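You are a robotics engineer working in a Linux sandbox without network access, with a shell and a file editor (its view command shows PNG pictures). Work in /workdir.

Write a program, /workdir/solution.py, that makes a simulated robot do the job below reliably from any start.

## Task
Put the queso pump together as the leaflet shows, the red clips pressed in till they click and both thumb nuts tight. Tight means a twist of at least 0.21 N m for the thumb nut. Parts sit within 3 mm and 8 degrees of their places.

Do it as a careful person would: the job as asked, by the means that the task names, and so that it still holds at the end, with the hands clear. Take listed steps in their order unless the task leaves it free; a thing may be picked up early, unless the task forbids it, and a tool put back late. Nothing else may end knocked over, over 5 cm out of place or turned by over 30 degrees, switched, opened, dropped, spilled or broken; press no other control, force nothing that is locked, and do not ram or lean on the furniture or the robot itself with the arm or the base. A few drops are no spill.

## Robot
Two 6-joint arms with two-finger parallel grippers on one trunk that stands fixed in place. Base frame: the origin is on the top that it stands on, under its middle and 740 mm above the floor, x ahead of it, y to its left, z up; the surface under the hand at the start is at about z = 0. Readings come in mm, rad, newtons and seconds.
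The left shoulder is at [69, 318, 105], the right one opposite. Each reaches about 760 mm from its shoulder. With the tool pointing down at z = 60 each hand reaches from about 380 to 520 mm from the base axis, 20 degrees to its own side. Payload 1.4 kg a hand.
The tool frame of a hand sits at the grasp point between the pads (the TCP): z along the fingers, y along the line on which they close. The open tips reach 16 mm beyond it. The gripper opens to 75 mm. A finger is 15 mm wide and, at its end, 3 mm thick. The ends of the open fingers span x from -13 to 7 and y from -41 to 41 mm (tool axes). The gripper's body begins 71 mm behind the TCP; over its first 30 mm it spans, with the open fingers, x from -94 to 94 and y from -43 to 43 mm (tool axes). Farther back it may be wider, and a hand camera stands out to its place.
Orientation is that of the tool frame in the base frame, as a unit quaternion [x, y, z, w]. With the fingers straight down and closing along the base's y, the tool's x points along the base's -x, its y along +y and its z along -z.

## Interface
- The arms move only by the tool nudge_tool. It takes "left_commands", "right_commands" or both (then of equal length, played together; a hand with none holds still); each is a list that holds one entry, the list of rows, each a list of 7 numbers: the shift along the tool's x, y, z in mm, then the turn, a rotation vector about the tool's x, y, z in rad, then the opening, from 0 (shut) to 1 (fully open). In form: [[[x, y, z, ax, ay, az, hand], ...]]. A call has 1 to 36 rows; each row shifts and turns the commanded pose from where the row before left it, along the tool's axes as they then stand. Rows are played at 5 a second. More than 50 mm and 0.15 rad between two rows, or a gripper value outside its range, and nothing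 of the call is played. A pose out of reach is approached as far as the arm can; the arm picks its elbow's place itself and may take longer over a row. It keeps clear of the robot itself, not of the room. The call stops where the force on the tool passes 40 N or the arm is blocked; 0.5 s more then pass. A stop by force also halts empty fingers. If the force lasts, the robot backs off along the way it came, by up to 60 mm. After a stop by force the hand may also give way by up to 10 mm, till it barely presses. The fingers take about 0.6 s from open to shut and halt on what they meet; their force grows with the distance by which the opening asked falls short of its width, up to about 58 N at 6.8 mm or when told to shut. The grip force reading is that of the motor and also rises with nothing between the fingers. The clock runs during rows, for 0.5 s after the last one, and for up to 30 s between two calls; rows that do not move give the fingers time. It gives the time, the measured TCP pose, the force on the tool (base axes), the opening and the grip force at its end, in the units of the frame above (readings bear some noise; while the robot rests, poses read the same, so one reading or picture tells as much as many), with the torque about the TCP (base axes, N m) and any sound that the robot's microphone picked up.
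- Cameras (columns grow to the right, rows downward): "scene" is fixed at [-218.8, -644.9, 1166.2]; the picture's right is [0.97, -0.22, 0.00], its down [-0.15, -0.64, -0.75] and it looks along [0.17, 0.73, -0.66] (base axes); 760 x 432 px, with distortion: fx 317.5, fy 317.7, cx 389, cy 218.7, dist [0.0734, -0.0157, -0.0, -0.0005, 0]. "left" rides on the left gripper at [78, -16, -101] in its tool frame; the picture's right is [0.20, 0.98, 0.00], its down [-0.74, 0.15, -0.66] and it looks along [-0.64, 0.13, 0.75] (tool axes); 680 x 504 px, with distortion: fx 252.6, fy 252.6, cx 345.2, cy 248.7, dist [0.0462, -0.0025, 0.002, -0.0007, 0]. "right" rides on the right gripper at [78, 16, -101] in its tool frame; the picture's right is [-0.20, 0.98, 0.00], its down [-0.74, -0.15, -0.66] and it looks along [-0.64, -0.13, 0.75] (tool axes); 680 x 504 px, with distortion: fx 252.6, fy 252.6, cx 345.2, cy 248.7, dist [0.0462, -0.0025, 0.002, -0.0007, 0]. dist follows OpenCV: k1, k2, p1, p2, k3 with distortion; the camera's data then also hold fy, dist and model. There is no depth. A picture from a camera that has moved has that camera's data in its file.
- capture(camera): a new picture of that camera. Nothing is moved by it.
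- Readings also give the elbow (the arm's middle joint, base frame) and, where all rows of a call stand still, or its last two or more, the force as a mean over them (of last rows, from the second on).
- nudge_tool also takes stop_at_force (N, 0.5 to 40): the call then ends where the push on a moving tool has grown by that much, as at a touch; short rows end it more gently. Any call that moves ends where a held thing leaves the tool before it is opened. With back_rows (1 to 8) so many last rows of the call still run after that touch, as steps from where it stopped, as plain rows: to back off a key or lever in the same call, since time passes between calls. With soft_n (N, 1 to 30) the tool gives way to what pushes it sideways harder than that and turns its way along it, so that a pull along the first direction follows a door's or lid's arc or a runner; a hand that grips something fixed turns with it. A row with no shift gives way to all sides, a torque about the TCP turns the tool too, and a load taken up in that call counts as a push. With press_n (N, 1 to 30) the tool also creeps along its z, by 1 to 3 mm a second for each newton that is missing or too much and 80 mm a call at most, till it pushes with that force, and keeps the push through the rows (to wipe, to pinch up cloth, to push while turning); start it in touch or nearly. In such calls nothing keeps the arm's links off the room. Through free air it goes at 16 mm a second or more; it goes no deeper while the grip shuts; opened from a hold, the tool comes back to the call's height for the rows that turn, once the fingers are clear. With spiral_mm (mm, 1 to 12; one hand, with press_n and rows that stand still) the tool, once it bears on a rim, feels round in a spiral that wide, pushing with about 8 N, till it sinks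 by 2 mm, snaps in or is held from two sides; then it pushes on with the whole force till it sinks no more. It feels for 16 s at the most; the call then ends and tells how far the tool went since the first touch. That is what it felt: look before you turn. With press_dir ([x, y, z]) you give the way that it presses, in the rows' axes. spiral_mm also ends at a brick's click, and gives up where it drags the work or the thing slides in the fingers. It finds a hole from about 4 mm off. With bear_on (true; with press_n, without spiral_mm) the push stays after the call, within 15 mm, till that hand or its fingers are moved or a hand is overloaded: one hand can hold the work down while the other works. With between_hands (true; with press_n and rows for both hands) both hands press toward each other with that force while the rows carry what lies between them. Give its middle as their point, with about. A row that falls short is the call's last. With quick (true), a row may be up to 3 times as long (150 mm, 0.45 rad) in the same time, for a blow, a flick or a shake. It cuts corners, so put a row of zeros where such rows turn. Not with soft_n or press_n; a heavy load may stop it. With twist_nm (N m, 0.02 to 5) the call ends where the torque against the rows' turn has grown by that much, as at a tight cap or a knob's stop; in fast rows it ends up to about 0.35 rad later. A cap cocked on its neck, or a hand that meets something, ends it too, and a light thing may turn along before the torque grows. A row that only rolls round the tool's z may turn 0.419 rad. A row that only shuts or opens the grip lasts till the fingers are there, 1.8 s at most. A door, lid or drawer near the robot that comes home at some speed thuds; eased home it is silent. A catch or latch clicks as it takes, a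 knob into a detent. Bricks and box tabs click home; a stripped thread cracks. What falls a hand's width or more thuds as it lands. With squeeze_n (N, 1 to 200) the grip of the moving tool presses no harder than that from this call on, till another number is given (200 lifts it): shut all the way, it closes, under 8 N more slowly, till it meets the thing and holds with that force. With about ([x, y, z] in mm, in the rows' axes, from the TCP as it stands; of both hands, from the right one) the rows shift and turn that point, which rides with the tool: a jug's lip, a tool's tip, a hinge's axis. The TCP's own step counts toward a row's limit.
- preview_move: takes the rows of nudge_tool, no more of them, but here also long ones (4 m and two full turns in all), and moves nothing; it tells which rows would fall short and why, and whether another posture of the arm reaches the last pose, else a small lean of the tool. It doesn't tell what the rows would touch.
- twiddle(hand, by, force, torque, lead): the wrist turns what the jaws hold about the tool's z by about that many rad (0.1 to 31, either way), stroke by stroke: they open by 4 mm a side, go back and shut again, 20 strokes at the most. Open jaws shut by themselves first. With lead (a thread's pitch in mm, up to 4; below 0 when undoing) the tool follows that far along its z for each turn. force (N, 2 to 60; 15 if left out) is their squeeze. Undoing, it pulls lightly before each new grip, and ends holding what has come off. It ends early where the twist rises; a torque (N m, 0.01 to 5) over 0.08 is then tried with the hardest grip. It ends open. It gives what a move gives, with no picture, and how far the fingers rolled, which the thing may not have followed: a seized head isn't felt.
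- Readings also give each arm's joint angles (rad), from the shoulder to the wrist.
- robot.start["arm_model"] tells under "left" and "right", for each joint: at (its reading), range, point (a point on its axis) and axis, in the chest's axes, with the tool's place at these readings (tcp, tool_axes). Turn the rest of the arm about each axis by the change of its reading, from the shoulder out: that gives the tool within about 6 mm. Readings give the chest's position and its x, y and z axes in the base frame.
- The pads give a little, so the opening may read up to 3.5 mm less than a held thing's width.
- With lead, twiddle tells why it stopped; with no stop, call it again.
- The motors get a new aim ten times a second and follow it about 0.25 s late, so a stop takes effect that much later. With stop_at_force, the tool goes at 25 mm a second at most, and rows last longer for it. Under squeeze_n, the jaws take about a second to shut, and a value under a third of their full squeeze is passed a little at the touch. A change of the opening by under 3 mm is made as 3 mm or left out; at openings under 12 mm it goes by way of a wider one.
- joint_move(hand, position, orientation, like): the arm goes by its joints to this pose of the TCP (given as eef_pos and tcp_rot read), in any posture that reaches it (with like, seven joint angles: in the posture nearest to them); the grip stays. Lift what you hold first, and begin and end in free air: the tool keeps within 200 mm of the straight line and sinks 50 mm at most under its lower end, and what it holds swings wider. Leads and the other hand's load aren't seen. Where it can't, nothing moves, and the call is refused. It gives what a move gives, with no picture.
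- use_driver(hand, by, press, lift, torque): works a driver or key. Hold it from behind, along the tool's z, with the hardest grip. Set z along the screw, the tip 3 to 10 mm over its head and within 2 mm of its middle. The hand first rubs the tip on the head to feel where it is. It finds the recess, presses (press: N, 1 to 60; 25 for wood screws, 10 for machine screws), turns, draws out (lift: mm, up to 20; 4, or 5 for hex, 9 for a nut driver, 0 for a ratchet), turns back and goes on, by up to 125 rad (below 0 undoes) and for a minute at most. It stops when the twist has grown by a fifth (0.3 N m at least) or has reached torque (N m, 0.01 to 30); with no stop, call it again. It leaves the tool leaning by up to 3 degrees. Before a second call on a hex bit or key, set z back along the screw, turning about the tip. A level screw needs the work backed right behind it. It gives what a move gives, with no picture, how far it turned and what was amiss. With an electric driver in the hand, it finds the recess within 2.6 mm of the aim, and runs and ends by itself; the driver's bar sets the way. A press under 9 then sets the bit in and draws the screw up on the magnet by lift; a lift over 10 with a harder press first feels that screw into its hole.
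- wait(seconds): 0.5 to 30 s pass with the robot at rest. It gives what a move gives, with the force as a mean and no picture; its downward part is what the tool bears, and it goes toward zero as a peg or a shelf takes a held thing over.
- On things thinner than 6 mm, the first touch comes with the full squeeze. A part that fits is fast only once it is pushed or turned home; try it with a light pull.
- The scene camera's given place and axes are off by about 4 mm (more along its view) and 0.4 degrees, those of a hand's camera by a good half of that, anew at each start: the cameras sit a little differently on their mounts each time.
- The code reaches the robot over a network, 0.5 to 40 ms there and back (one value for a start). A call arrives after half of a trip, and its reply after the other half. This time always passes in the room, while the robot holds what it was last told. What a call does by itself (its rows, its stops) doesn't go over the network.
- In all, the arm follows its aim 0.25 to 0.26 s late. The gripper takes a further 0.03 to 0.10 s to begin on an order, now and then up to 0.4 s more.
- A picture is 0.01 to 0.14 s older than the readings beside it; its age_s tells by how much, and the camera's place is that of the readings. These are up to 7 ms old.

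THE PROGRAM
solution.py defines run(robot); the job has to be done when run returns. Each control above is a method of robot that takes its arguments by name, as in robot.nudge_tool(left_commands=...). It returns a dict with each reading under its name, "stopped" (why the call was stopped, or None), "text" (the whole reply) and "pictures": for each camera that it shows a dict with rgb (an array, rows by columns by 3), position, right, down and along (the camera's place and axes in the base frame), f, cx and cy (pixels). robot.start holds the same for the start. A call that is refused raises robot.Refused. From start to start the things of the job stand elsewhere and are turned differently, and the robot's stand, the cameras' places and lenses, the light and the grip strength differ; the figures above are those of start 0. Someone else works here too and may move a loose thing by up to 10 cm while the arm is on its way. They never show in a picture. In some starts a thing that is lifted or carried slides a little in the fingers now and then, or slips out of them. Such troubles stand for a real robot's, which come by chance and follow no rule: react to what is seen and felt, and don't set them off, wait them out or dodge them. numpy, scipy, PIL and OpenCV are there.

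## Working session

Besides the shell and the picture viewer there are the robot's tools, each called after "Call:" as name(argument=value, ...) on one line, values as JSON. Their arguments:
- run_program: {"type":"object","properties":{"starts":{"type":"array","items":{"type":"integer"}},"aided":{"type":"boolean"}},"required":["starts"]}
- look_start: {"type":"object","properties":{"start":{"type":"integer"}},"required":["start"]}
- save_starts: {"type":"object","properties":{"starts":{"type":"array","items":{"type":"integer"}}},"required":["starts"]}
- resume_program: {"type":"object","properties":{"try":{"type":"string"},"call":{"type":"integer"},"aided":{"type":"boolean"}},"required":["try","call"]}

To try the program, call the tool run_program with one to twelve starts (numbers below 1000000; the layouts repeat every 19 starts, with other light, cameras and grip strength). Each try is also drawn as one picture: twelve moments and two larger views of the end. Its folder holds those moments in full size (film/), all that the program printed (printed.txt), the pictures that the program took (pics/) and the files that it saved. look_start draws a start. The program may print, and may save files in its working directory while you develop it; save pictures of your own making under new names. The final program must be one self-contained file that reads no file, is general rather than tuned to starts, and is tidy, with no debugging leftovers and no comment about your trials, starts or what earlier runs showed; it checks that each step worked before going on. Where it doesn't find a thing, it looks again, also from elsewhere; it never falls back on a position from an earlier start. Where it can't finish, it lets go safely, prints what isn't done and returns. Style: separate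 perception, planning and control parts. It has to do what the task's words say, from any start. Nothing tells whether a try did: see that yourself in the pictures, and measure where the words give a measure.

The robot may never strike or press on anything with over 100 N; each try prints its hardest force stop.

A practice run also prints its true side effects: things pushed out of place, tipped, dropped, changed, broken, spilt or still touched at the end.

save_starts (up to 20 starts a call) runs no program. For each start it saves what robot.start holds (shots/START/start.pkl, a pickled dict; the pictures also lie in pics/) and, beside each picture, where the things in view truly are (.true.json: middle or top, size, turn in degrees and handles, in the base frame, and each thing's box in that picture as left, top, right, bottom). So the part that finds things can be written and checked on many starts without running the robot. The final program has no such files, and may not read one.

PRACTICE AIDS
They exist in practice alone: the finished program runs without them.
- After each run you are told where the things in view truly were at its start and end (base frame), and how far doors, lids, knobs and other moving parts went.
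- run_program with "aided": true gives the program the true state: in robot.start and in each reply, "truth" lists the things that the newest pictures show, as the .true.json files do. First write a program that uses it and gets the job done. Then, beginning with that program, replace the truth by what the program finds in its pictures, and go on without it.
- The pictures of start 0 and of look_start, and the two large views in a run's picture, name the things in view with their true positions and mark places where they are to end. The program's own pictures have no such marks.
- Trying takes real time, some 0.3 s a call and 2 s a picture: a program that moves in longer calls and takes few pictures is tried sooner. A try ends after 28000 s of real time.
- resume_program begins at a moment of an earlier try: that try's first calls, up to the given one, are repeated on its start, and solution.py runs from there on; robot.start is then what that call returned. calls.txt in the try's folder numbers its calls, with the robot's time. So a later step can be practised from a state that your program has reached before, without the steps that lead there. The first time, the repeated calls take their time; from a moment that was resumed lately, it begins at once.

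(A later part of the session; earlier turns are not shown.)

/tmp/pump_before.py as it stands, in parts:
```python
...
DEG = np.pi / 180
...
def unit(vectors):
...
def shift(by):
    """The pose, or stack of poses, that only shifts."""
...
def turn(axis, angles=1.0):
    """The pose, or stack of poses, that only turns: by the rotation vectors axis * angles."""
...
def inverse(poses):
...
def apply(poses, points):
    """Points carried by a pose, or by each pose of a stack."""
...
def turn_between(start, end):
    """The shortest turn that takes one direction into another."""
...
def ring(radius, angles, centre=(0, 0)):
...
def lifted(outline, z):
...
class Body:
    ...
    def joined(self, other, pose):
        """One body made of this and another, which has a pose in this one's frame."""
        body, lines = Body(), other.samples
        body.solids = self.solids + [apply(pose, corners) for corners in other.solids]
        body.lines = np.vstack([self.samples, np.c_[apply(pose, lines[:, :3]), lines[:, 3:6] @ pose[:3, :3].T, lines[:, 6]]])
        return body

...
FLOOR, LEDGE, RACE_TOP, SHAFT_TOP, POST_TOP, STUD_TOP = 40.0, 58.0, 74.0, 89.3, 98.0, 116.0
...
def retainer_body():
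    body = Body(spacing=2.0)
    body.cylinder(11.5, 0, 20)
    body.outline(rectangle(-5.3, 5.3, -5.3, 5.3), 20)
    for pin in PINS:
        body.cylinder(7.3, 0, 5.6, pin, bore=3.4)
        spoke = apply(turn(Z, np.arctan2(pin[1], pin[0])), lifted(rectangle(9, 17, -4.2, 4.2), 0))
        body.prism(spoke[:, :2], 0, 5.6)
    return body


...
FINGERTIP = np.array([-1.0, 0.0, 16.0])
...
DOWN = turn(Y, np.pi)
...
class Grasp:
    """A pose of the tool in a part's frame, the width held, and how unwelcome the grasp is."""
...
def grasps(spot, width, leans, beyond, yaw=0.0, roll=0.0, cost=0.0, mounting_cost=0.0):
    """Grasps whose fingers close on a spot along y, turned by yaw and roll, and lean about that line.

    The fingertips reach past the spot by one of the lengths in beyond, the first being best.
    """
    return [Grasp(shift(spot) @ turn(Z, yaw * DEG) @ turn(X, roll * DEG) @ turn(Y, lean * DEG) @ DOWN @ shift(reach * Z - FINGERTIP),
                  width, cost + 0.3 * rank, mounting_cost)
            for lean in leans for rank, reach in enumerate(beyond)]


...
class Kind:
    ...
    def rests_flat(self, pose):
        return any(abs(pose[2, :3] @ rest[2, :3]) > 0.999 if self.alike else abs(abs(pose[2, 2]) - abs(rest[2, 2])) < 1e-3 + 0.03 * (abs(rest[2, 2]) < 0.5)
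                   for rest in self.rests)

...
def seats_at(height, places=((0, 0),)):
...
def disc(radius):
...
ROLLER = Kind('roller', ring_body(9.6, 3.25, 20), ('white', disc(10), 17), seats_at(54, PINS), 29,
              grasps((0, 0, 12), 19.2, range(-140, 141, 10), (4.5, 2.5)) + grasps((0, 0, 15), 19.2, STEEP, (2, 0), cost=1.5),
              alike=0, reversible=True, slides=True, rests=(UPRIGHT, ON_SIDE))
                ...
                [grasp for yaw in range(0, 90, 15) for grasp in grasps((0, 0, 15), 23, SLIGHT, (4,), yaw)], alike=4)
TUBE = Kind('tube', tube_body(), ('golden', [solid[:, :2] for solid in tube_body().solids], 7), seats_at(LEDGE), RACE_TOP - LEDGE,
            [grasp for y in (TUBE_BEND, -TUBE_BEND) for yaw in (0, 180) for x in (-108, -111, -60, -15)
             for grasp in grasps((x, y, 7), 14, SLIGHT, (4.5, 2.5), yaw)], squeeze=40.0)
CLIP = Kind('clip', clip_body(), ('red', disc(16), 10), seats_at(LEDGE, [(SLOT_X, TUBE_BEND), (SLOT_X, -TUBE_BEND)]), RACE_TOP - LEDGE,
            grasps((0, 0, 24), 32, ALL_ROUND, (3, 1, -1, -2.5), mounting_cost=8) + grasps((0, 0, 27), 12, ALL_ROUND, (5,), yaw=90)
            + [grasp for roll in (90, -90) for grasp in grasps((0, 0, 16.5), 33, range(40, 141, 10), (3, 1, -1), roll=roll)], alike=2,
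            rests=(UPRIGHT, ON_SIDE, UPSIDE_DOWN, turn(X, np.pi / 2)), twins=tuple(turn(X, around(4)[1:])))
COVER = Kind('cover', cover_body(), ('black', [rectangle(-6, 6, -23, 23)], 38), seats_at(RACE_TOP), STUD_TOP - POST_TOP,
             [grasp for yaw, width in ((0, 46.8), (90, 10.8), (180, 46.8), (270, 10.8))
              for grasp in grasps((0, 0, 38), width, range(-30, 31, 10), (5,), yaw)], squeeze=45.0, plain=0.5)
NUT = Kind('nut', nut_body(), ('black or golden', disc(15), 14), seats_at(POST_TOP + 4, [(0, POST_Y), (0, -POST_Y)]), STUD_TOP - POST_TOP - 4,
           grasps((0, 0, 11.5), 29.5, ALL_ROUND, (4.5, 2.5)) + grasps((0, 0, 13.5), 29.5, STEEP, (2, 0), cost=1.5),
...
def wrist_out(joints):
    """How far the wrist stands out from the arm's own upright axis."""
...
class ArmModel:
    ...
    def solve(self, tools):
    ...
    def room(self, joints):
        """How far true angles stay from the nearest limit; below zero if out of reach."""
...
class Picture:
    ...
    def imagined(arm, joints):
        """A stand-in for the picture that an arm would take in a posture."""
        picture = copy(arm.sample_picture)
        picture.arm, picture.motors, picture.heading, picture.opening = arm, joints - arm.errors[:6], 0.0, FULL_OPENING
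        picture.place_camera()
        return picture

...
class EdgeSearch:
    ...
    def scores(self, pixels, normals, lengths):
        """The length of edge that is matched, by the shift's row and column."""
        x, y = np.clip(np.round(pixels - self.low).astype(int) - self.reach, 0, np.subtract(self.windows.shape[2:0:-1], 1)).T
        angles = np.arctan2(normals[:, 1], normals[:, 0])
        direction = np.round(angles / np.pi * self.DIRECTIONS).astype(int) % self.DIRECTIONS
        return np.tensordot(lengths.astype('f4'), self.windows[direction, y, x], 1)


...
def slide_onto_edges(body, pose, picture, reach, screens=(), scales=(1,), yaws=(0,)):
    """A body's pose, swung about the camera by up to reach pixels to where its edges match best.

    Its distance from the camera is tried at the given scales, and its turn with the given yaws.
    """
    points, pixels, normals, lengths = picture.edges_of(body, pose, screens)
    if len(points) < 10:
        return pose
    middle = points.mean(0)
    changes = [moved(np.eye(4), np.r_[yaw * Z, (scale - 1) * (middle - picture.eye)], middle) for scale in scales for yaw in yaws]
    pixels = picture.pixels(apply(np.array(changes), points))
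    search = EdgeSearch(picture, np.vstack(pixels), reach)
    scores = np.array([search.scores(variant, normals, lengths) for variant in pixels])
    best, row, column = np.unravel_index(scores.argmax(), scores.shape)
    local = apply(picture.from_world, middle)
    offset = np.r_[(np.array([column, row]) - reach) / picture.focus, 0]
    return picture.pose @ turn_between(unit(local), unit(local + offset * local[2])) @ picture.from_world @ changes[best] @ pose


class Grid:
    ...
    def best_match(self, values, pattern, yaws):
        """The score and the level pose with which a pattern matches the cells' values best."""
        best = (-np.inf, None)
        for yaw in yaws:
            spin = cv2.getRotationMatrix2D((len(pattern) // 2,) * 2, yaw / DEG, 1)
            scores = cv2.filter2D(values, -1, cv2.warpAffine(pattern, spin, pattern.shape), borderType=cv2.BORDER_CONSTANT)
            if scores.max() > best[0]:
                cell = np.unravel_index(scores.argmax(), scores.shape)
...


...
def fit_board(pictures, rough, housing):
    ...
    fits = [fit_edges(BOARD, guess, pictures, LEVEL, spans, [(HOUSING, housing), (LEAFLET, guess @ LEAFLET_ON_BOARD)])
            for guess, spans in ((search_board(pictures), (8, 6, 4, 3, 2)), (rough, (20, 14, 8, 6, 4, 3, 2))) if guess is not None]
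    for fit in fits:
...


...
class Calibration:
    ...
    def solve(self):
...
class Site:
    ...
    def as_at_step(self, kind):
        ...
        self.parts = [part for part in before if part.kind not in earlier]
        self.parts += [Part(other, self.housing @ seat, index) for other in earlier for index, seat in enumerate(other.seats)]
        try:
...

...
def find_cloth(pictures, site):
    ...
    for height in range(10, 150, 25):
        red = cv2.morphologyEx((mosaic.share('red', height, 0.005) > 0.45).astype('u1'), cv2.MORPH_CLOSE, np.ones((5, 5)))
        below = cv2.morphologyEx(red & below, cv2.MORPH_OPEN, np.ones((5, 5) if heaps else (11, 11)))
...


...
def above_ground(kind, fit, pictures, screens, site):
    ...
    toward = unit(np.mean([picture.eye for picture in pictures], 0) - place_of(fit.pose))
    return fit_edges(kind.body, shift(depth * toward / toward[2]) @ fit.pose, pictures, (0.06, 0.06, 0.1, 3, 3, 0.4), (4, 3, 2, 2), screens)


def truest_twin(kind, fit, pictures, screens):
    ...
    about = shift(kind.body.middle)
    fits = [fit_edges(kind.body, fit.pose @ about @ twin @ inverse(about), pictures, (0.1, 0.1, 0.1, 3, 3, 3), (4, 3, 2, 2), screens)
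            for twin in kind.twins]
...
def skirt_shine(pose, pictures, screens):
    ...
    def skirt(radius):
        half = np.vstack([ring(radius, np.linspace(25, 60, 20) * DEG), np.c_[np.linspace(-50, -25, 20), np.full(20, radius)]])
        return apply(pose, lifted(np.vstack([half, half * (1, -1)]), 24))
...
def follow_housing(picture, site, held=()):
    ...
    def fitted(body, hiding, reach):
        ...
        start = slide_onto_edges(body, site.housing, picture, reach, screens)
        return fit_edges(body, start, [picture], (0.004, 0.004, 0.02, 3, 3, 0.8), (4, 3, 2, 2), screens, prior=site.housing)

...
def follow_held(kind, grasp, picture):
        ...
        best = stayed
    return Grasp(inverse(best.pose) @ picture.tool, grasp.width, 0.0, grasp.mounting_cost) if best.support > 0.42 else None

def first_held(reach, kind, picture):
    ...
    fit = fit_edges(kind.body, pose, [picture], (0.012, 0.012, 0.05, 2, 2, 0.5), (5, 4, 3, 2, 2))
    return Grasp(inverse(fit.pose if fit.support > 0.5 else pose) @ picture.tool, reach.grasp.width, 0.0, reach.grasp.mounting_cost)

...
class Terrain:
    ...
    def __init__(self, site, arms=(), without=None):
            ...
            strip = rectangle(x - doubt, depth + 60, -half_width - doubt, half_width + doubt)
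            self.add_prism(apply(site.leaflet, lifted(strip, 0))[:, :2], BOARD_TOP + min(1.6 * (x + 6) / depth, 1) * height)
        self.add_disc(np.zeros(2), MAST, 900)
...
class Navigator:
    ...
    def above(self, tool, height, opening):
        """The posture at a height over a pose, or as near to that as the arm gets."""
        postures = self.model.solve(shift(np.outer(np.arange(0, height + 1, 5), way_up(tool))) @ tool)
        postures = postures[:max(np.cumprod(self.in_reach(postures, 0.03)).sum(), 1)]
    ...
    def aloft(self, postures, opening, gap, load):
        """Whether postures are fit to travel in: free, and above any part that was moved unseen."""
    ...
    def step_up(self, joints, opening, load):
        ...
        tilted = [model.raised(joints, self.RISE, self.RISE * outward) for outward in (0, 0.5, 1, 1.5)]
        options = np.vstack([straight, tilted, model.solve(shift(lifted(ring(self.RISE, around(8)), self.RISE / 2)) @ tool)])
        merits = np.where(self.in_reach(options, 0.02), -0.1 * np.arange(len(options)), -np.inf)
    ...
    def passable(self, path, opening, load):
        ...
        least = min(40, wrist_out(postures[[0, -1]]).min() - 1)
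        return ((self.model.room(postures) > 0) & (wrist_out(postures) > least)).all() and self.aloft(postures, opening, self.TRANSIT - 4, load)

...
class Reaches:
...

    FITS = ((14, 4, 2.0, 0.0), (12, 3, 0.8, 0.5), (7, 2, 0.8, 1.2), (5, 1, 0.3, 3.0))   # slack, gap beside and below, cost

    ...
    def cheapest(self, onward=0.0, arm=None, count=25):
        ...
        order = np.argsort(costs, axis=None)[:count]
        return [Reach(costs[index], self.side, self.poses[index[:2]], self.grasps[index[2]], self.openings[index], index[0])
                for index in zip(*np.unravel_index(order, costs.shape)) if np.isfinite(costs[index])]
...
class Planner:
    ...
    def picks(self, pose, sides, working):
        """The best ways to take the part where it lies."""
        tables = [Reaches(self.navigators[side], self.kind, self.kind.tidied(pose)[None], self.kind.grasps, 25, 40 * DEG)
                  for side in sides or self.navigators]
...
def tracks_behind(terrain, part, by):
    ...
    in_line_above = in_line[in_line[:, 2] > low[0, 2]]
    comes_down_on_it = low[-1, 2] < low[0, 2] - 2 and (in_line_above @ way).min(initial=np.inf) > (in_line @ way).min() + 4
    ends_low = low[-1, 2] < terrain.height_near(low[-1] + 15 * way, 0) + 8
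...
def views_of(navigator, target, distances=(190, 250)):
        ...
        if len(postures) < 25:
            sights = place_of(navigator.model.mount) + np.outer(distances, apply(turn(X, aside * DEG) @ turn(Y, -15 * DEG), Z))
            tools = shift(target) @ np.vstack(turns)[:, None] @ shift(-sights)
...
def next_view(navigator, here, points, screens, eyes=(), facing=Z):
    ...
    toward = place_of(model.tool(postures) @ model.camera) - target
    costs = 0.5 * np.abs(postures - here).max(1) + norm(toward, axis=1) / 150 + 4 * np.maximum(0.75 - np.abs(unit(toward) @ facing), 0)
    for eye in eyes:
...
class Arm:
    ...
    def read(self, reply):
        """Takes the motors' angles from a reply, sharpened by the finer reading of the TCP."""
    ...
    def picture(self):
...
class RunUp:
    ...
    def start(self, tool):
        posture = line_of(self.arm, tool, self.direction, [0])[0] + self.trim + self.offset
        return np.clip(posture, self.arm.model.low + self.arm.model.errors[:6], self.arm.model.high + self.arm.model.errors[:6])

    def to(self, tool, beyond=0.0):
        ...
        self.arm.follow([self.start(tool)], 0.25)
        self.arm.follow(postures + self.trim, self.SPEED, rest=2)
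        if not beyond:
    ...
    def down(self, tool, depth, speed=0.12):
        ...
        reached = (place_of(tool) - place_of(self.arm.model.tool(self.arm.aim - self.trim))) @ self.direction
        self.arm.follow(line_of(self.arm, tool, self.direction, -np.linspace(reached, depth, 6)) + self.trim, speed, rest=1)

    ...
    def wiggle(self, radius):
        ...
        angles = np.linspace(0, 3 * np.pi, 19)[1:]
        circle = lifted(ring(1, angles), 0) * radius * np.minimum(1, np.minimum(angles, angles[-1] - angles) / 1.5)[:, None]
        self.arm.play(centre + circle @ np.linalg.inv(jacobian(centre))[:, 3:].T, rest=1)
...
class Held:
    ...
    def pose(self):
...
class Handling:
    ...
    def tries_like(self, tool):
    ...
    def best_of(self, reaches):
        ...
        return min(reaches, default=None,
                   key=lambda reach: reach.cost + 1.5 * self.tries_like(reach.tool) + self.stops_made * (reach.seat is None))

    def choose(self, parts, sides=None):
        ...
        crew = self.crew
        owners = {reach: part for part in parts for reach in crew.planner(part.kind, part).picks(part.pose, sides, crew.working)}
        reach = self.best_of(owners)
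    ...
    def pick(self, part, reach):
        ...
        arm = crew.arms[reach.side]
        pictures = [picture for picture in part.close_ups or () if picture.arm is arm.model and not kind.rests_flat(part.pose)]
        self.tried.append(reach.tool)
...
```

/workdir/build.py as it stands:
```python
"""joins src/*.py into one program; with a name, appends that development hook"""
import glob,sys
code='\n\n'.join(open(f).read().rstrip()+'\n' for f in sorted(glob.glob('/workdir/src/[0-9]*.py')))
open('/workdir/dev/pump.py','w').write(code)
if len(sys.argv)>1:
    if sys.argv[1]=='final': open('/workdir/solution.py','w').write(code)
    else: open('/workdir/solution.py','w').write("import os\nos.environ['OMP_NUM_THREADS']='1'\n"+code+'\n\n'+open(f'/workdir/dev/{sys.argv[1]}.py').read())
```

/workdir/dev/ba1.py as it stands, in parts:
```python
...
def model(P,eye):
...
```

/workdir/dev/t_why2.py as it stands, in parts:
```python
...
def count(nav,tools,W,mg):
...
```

```bash
cd /workdir && cat > /tmp/wrap.py <<'E'
import glob
# (file, text before the break, text after the break, indent column or None for aligned with open bracket)
def brk(f, before, after, indent=None):
    p=glob.glob(f'/workdir/src/{f}*')[0]
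    L=open(p).read().split('\n')
    hits=[i for i,l in enumerate(L) if before+' '+after in l and len(l)>100]
    assert len(hits)==1,(f,before,after,hits)
    i=hits[0]; l=L[i]; k=l.index(before+' '+after)+len(before)
    head,tail=l[:k],l[k+1:]
    if indent is None:
        st=[]
        for j,c in enumerate(head):
            if c in '([{': st.append(j)
            elif c in ')]}' and st: st.pop()
        indent=st[-1]+1 if st else len(l)-len(l.lstrip())
    L[i:i+1]=[head,' '*indent+tail]
    open(p,'w').write('\n'.join(L))
def sub(f,old,new):
    p=glob.glob(f'/workdir/src/{f}*')[0]
    s=open(p).read(); assert s.count(old)==1,(f,old,s.count(old))
    open(p,'w').write(s.replace(old,new))
brk('20','[self.samples,','np.c_[apply(pose')
sub('25',"""@ turn(Y, lean * DEG) @ DOWN @ shift(reach * Z - FINGERTIP),
                  width,""","""@ turn(Y, lean * DEG)
                  @ DOWN @ shift(reach * Z - FINGERTIP), width,""")
sub('25',"""        return any(abs(pose[2, :3] @ rest[2, :3]) > 0.999 if self.alike else abs(abs(pose[2, 2]) - abs(rest[2, 2])) < 1e-3 + 0.03 * (abs(rest[2, 2]) < 0.5)
                   for rest in self.rests)""","""        if self.alike:
            return any(abs(pose[2, :3] @ rest[2, :3]) > 0.999 for rest in self.rests)
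        upness = np.abs([rest[2, 2] for rest in self.rests])
        return any(np.abs(abs(pose[2, 2]) - upness) < np.where(upness < 0.5, 0.031, 0.001))""")
brk('25','(4.5, 2.5))','+ grasps((0, 0, 15), 19.2')
brk('25','solids], 7),','seats_at(LEDGE), RACE_TOP')
brk('25',"disc(16), 10),",'seats_at(LEDGE, [')
brk('25','mounting_cost=8)','+ grasps((0, 0, 27)')
sub('25',"""            + [grasp for roll in (90, -90) for grasp in grasps((0, 0, 16.5), 33, range(40, 141, 10), (3, 1, -1), roll=roll)], alike=2,
            rests=""","""            + [grasp for roll in (90, -90)
               for grasp in grasps((0, 0, 16.5), 33, range(40, 141, 10), (3, 1, -1), roll=roll)],
            alike=2, rests=""")
brk('25',"disc(15), 14),",'seats_at(POST_TOP + 4')
brk('40','- self.reach, 0,','np.subtract(')
brk('40','picture.eye)], middle)','for scale in')
sub('40',"    return picture.pose @ turn_between(unit(local), unit(local + offset * local[2])) @ picture.from_world @ changes[best] @ pose",
 "    return (picture.pose @ turn_between(unit(local), unit(local + offset * local[2])) @ picture.from_world\n            @ changes[best] @ pose)")
brk('40','pattern.shape),','borderType')
brk('42','4, 3, 2)))','if guess is not None')
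brk('44','@ seat, index)','for other in earlier')
brk('46',".astype('u1'),",'cv2.MORPH_CLOSE, np.ones((5, 5))')
brk('46','@ fit.pose, pictures,','(0.06, 0.06, 0.1, 3, 3, 0.4)')
brk('46','inverse(about), pictures,','(0.1, 0.1')
brk('46','20) * DEG),','np.c_[np.linspace(-50')
brk('48','(4, 3, 2, 2), screens,','prior=')
sub('48',"    return Grasp(inverse(best.pose) @ picture.tool, grasp.width, 0.0, grasp.mounting_cost) if best.support > 0.42 else None",
 "    return (Grasp(inverse(best.pose) @ picture.tool, grasp.width, 0.0, grasp.mounting_cost)\n            if best.support > 0.42 else None)")
brk('48','@ picture.tool,','reach.grasp.width, 0.0')
brk('50','[:, :2],','BOARD_TOP + min(')
brk('50','[straight, tilted,','model.solve(')
sub('50',"        return ((self.model.room(postures) > 0) & (wrist_out(postures) > least)).all() and self.aloft(postures, opening, self.TRANSIT - 4, load)",
 "        return (((self.model.room(postures) > 0) & (wrist_out(postures) > least)).all()\n                and self.aloft(postures, opening, self.TRANSIT - 4, load))")
sub('55',"    FITS = ((14, 4, 2.0, 0.0), (12, 3, 0.8, 0.5), (7, 2, 0.8, 1.2), (5, 1, 0.3, 3.0))   # slack, gap beside and below, cost",
 "    # the slack of the open fingers, their gap beside and below, and the cost of each fit\n    FITS = ((14, 4, 2.0, 0.0), (12, 3, 0.8, 0.5), (7, 2, 0.8, 1.2), (5, 1, 0.3, 3.0))")
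brk('55','self.grasps[index[2]],','self.openings[index]')
brk('55','[None],','self.kind.grasps, 25, 40 * DEG')
sub('56',"    comes_down_on_it = low[-1, 2] < low[0, 2] - 2 and (in_line_above @ way).min(initial=np.inf) > (in_line @ way).min() + 4",
 "    comes_down_on_it = (low[-1, 2] < low[0, 2] - 2\n                        and (in_line_above @ way).min(initial=np.inf) > (in_line @ way).min() + 4)")
brk('58','np.outer(distances,','apply(turn(X')
sub('58',"    costs = 0.5 * np.abs(postures - here).max(1) + norm(toward, axis=1) / 150 + 4 * np.maximum(0.75 - np.abs(unit(toward) @ facing), 0)",
 "    costs = (0.5 * np.abs(postures - here).max(1) + norm(toward, axis=1) / 150\n             + 4 * np.maximum(0.75 - np.abs(unit(toward) @ facing), 0))")
brk('75','errors[:6],','self.arm.model.high')
brk('75','+ self.trim,','speed, rest=1')
sub('75',"        circle = lifted(ring(1, angles), 0) * radius * np.minimum(1, np.minimum(angles, angles[-1] - angles) / 1.5)[:, None]",
 "        circle = (lifted(ring(1, angles), 0) * radius\n                  * np.minimum(1, np.minimum(angles, angles[-1] - angles) / 1.5)[:, None])")
brk('85','self.tries_like(reach.tool)','+ self.stops_made',19)
brk('85','for part in parts','for reach in crew.planner')
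brk('85','or ()','if picture.arm is')
E
cp -r src src_bak_032 && python3 /tmp/wrap.py && python3 build.py final && awk 'length>120{print FILENAME":"FNR":"$0}' src/*.py; python3 - <<'E'
import ast,difflib
a=ast.unparse(ast.parse(open('/tmp/pump_before.py').read())).split('\n')
b=ast.unparse(ast.parse(open('/workdir/solution.py').read())).split('\n')
print('\n'.join(l for l in difflib.unified_diff(a,b,lineterm='',n=0)))
E
OMP_NUM_THREADS=1 python3 -c "
import solution as s, numpy as np
for k in s.STEPS:
    print(k.name,[k.rests_flat(r) for r in k.rests], k.rests_flat(s.turn(s.Y,0.3)))
"; diff src_bak_032/25_parts.py src/25_parts.py | head -70
```

```text
--- 
+++ 
@@ -459 +459,4 @@
-        return any((abs(pose[2, :3] @ rest[2, :3]) > 0.999 if self.alike else abs(abs(pose[2, 2]) - abs(rest[2, 2])) < 0.001 + 0.03 * (abs(rest[2, 2]) < 0.5) for rest in self.rests))
+        if self.alike:
+            return any((abs(pose[2, :3] @ rest[2, :3]) > 0.999 for rest in self.rests))
+        upness = np.abs([rest[2, 2] for rest in self.rests])
+        return any(np.abs(abs(pose[2, 2]) - upness) < np.where(upness < 0.5, 0.031, 0.001))
bush [True] False
rotor [True] False
roller [True, True] False
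retainer [True] False
tube [True] False
clip [True, True, True, True] False
cover [True] False
nut [True, True, True] False
22,23c22,23
<     return [Grasp(shift(spot) @ turn(Z, yaw * DEG) @ turn(X, roll * DEG) @ turn(Y, lean * DEG) @ DOWN @ shift(reach * Z - FINGERTIP),
<                   width, cost + 0.3 * rank, mounting_cost)
---
>     return [Grasp(shift(spot) @ turn(Z, yaw * DEG) @ turn(X, roll * DEG) @ turn(Y, lean * DEG)
>                   @ DOWN @ shift(reach * Z - FINGERTIP), width, cost + 0.3 * rank, mounting_cost)
80,81c80,83
<         return any(abs(pose[2, :3] @ rest[2, :3]) > 0.999 if self.alike else abs(abs(pose[2, 2]) - abs(rest[2, 2])) < 1e-3 + 0.03 * (abs(rest[2, 2]) < 0.5)
<                    for rest in self.rests)
---
>         if self.alike:
>             return any(abs(pose[2, :3] @ rest[2, :3]) > 0.999 for rest in self.rests)
>         upness = np.abs([rest[2, 2] for rest in self.rests])
>         return any(np.abs(abs(pose[2, 2]) - upness) < np.where(upness < 0.5, 0.031, 0.001))
116c118,119
<               grasps((0, 0, 12), 19.2, range(-140, 141, 10), (4.5, 2.5)) + grasps((0, 0, 15), 19.2, STEEP, (2, 0), cost=1.5),
---
>               grasps((0, 0, 12), 19.2, range(-140, 141, 10), (4.5, 2.5))
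>               + grasps((0, 0, 15), 19.2, STEEP, (2, 0), cost=1.5),
120c123,124
< TUBE = Kind('tube', tube_body(), ('golden', [solid[:, :2] for solid in tube_body().solids], 7), seats_at(LEDGE), RACE_TOP - LEDGE,
---
> TUBE = Kind('tube', tube_body(), ('golden', [solid[:, :2] for solid in tube_body().solids], 7),
>             seats_at(LEDGE), RACE_TOP - LEDGE,
123,126c127,133
< CLIP = Kind('clip', clip_body(), ('red', disc(16), 10), seats_at(LEDGE, [(SLOT_X, TUBE_BEND), (SLOT_X, -TUBE_BEND)]), RACE_TOP - LEDGE,
<             grasps((0, 0, 24), 32, ALL_ROUND, (3, 1, -1, -2.5), mounting_cost=8) + grasps((0, 0, 27), 12, ALL_ROUND, (5,), yaw=90)
<             + [grasp for roll in (90, -90) for grasp in grasps((0, 0, 16.5), 33, range(40, 141, 10), (3, 1, -1), roll=roll)], alike=2,
<             rests=(UPRIGHT, ON_SIDE, UPSIDE_DOWN, turn(X, np.pi / 2)), twins=tuple(turn(X, around(4)[1:])))
---
> CLIP = Kind('clip', clip_body(), ('red', disc(16), 10),
>             seats_at(LEDGE, [(SLOT_X, TUBE_BEND), (SLOT_X, -TUBE_BEND)]), RACE_TOP - LEDGE,
>             grasps((0, 0, 24), 32, ALL_ROUND, (3, 1, -1, -2.5), mounting_cost=8)
>             + grasps((0, 0, 27), 12, ALL_ROUND, (5,), yaw=90)
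>             + [grasp for roll in (90, -90)
>                for grasp in grasps((0, 0, 16.5), 33, range(40, 141, 10), (3, 1, -1), roll=roll)],
>             alike=2, rests=(UPRIGHT, ON_SIDE, UPSIDE_DOWN, turn(X, np.pi / 2)), twins=tuple(turn(X, around(4)[1:])))
130c137,138
< NUT = Kind('nut', nut_body(), ('black or golden', disc(15), 14), seats_at(POST_TOP + 4, [(0, POST_Y), (0, -POST_Y)]), STUD_TOP - POST_TOP - 4,
---
> NUT = Kind('nut', nut_body(), ('black or golden', disc(15), 14),
>            seats_at(POST_TOP + 4, [(0, POST_Y), (0, -POST_Y)]), STUD_TOP - POST_TOP - 4,
```

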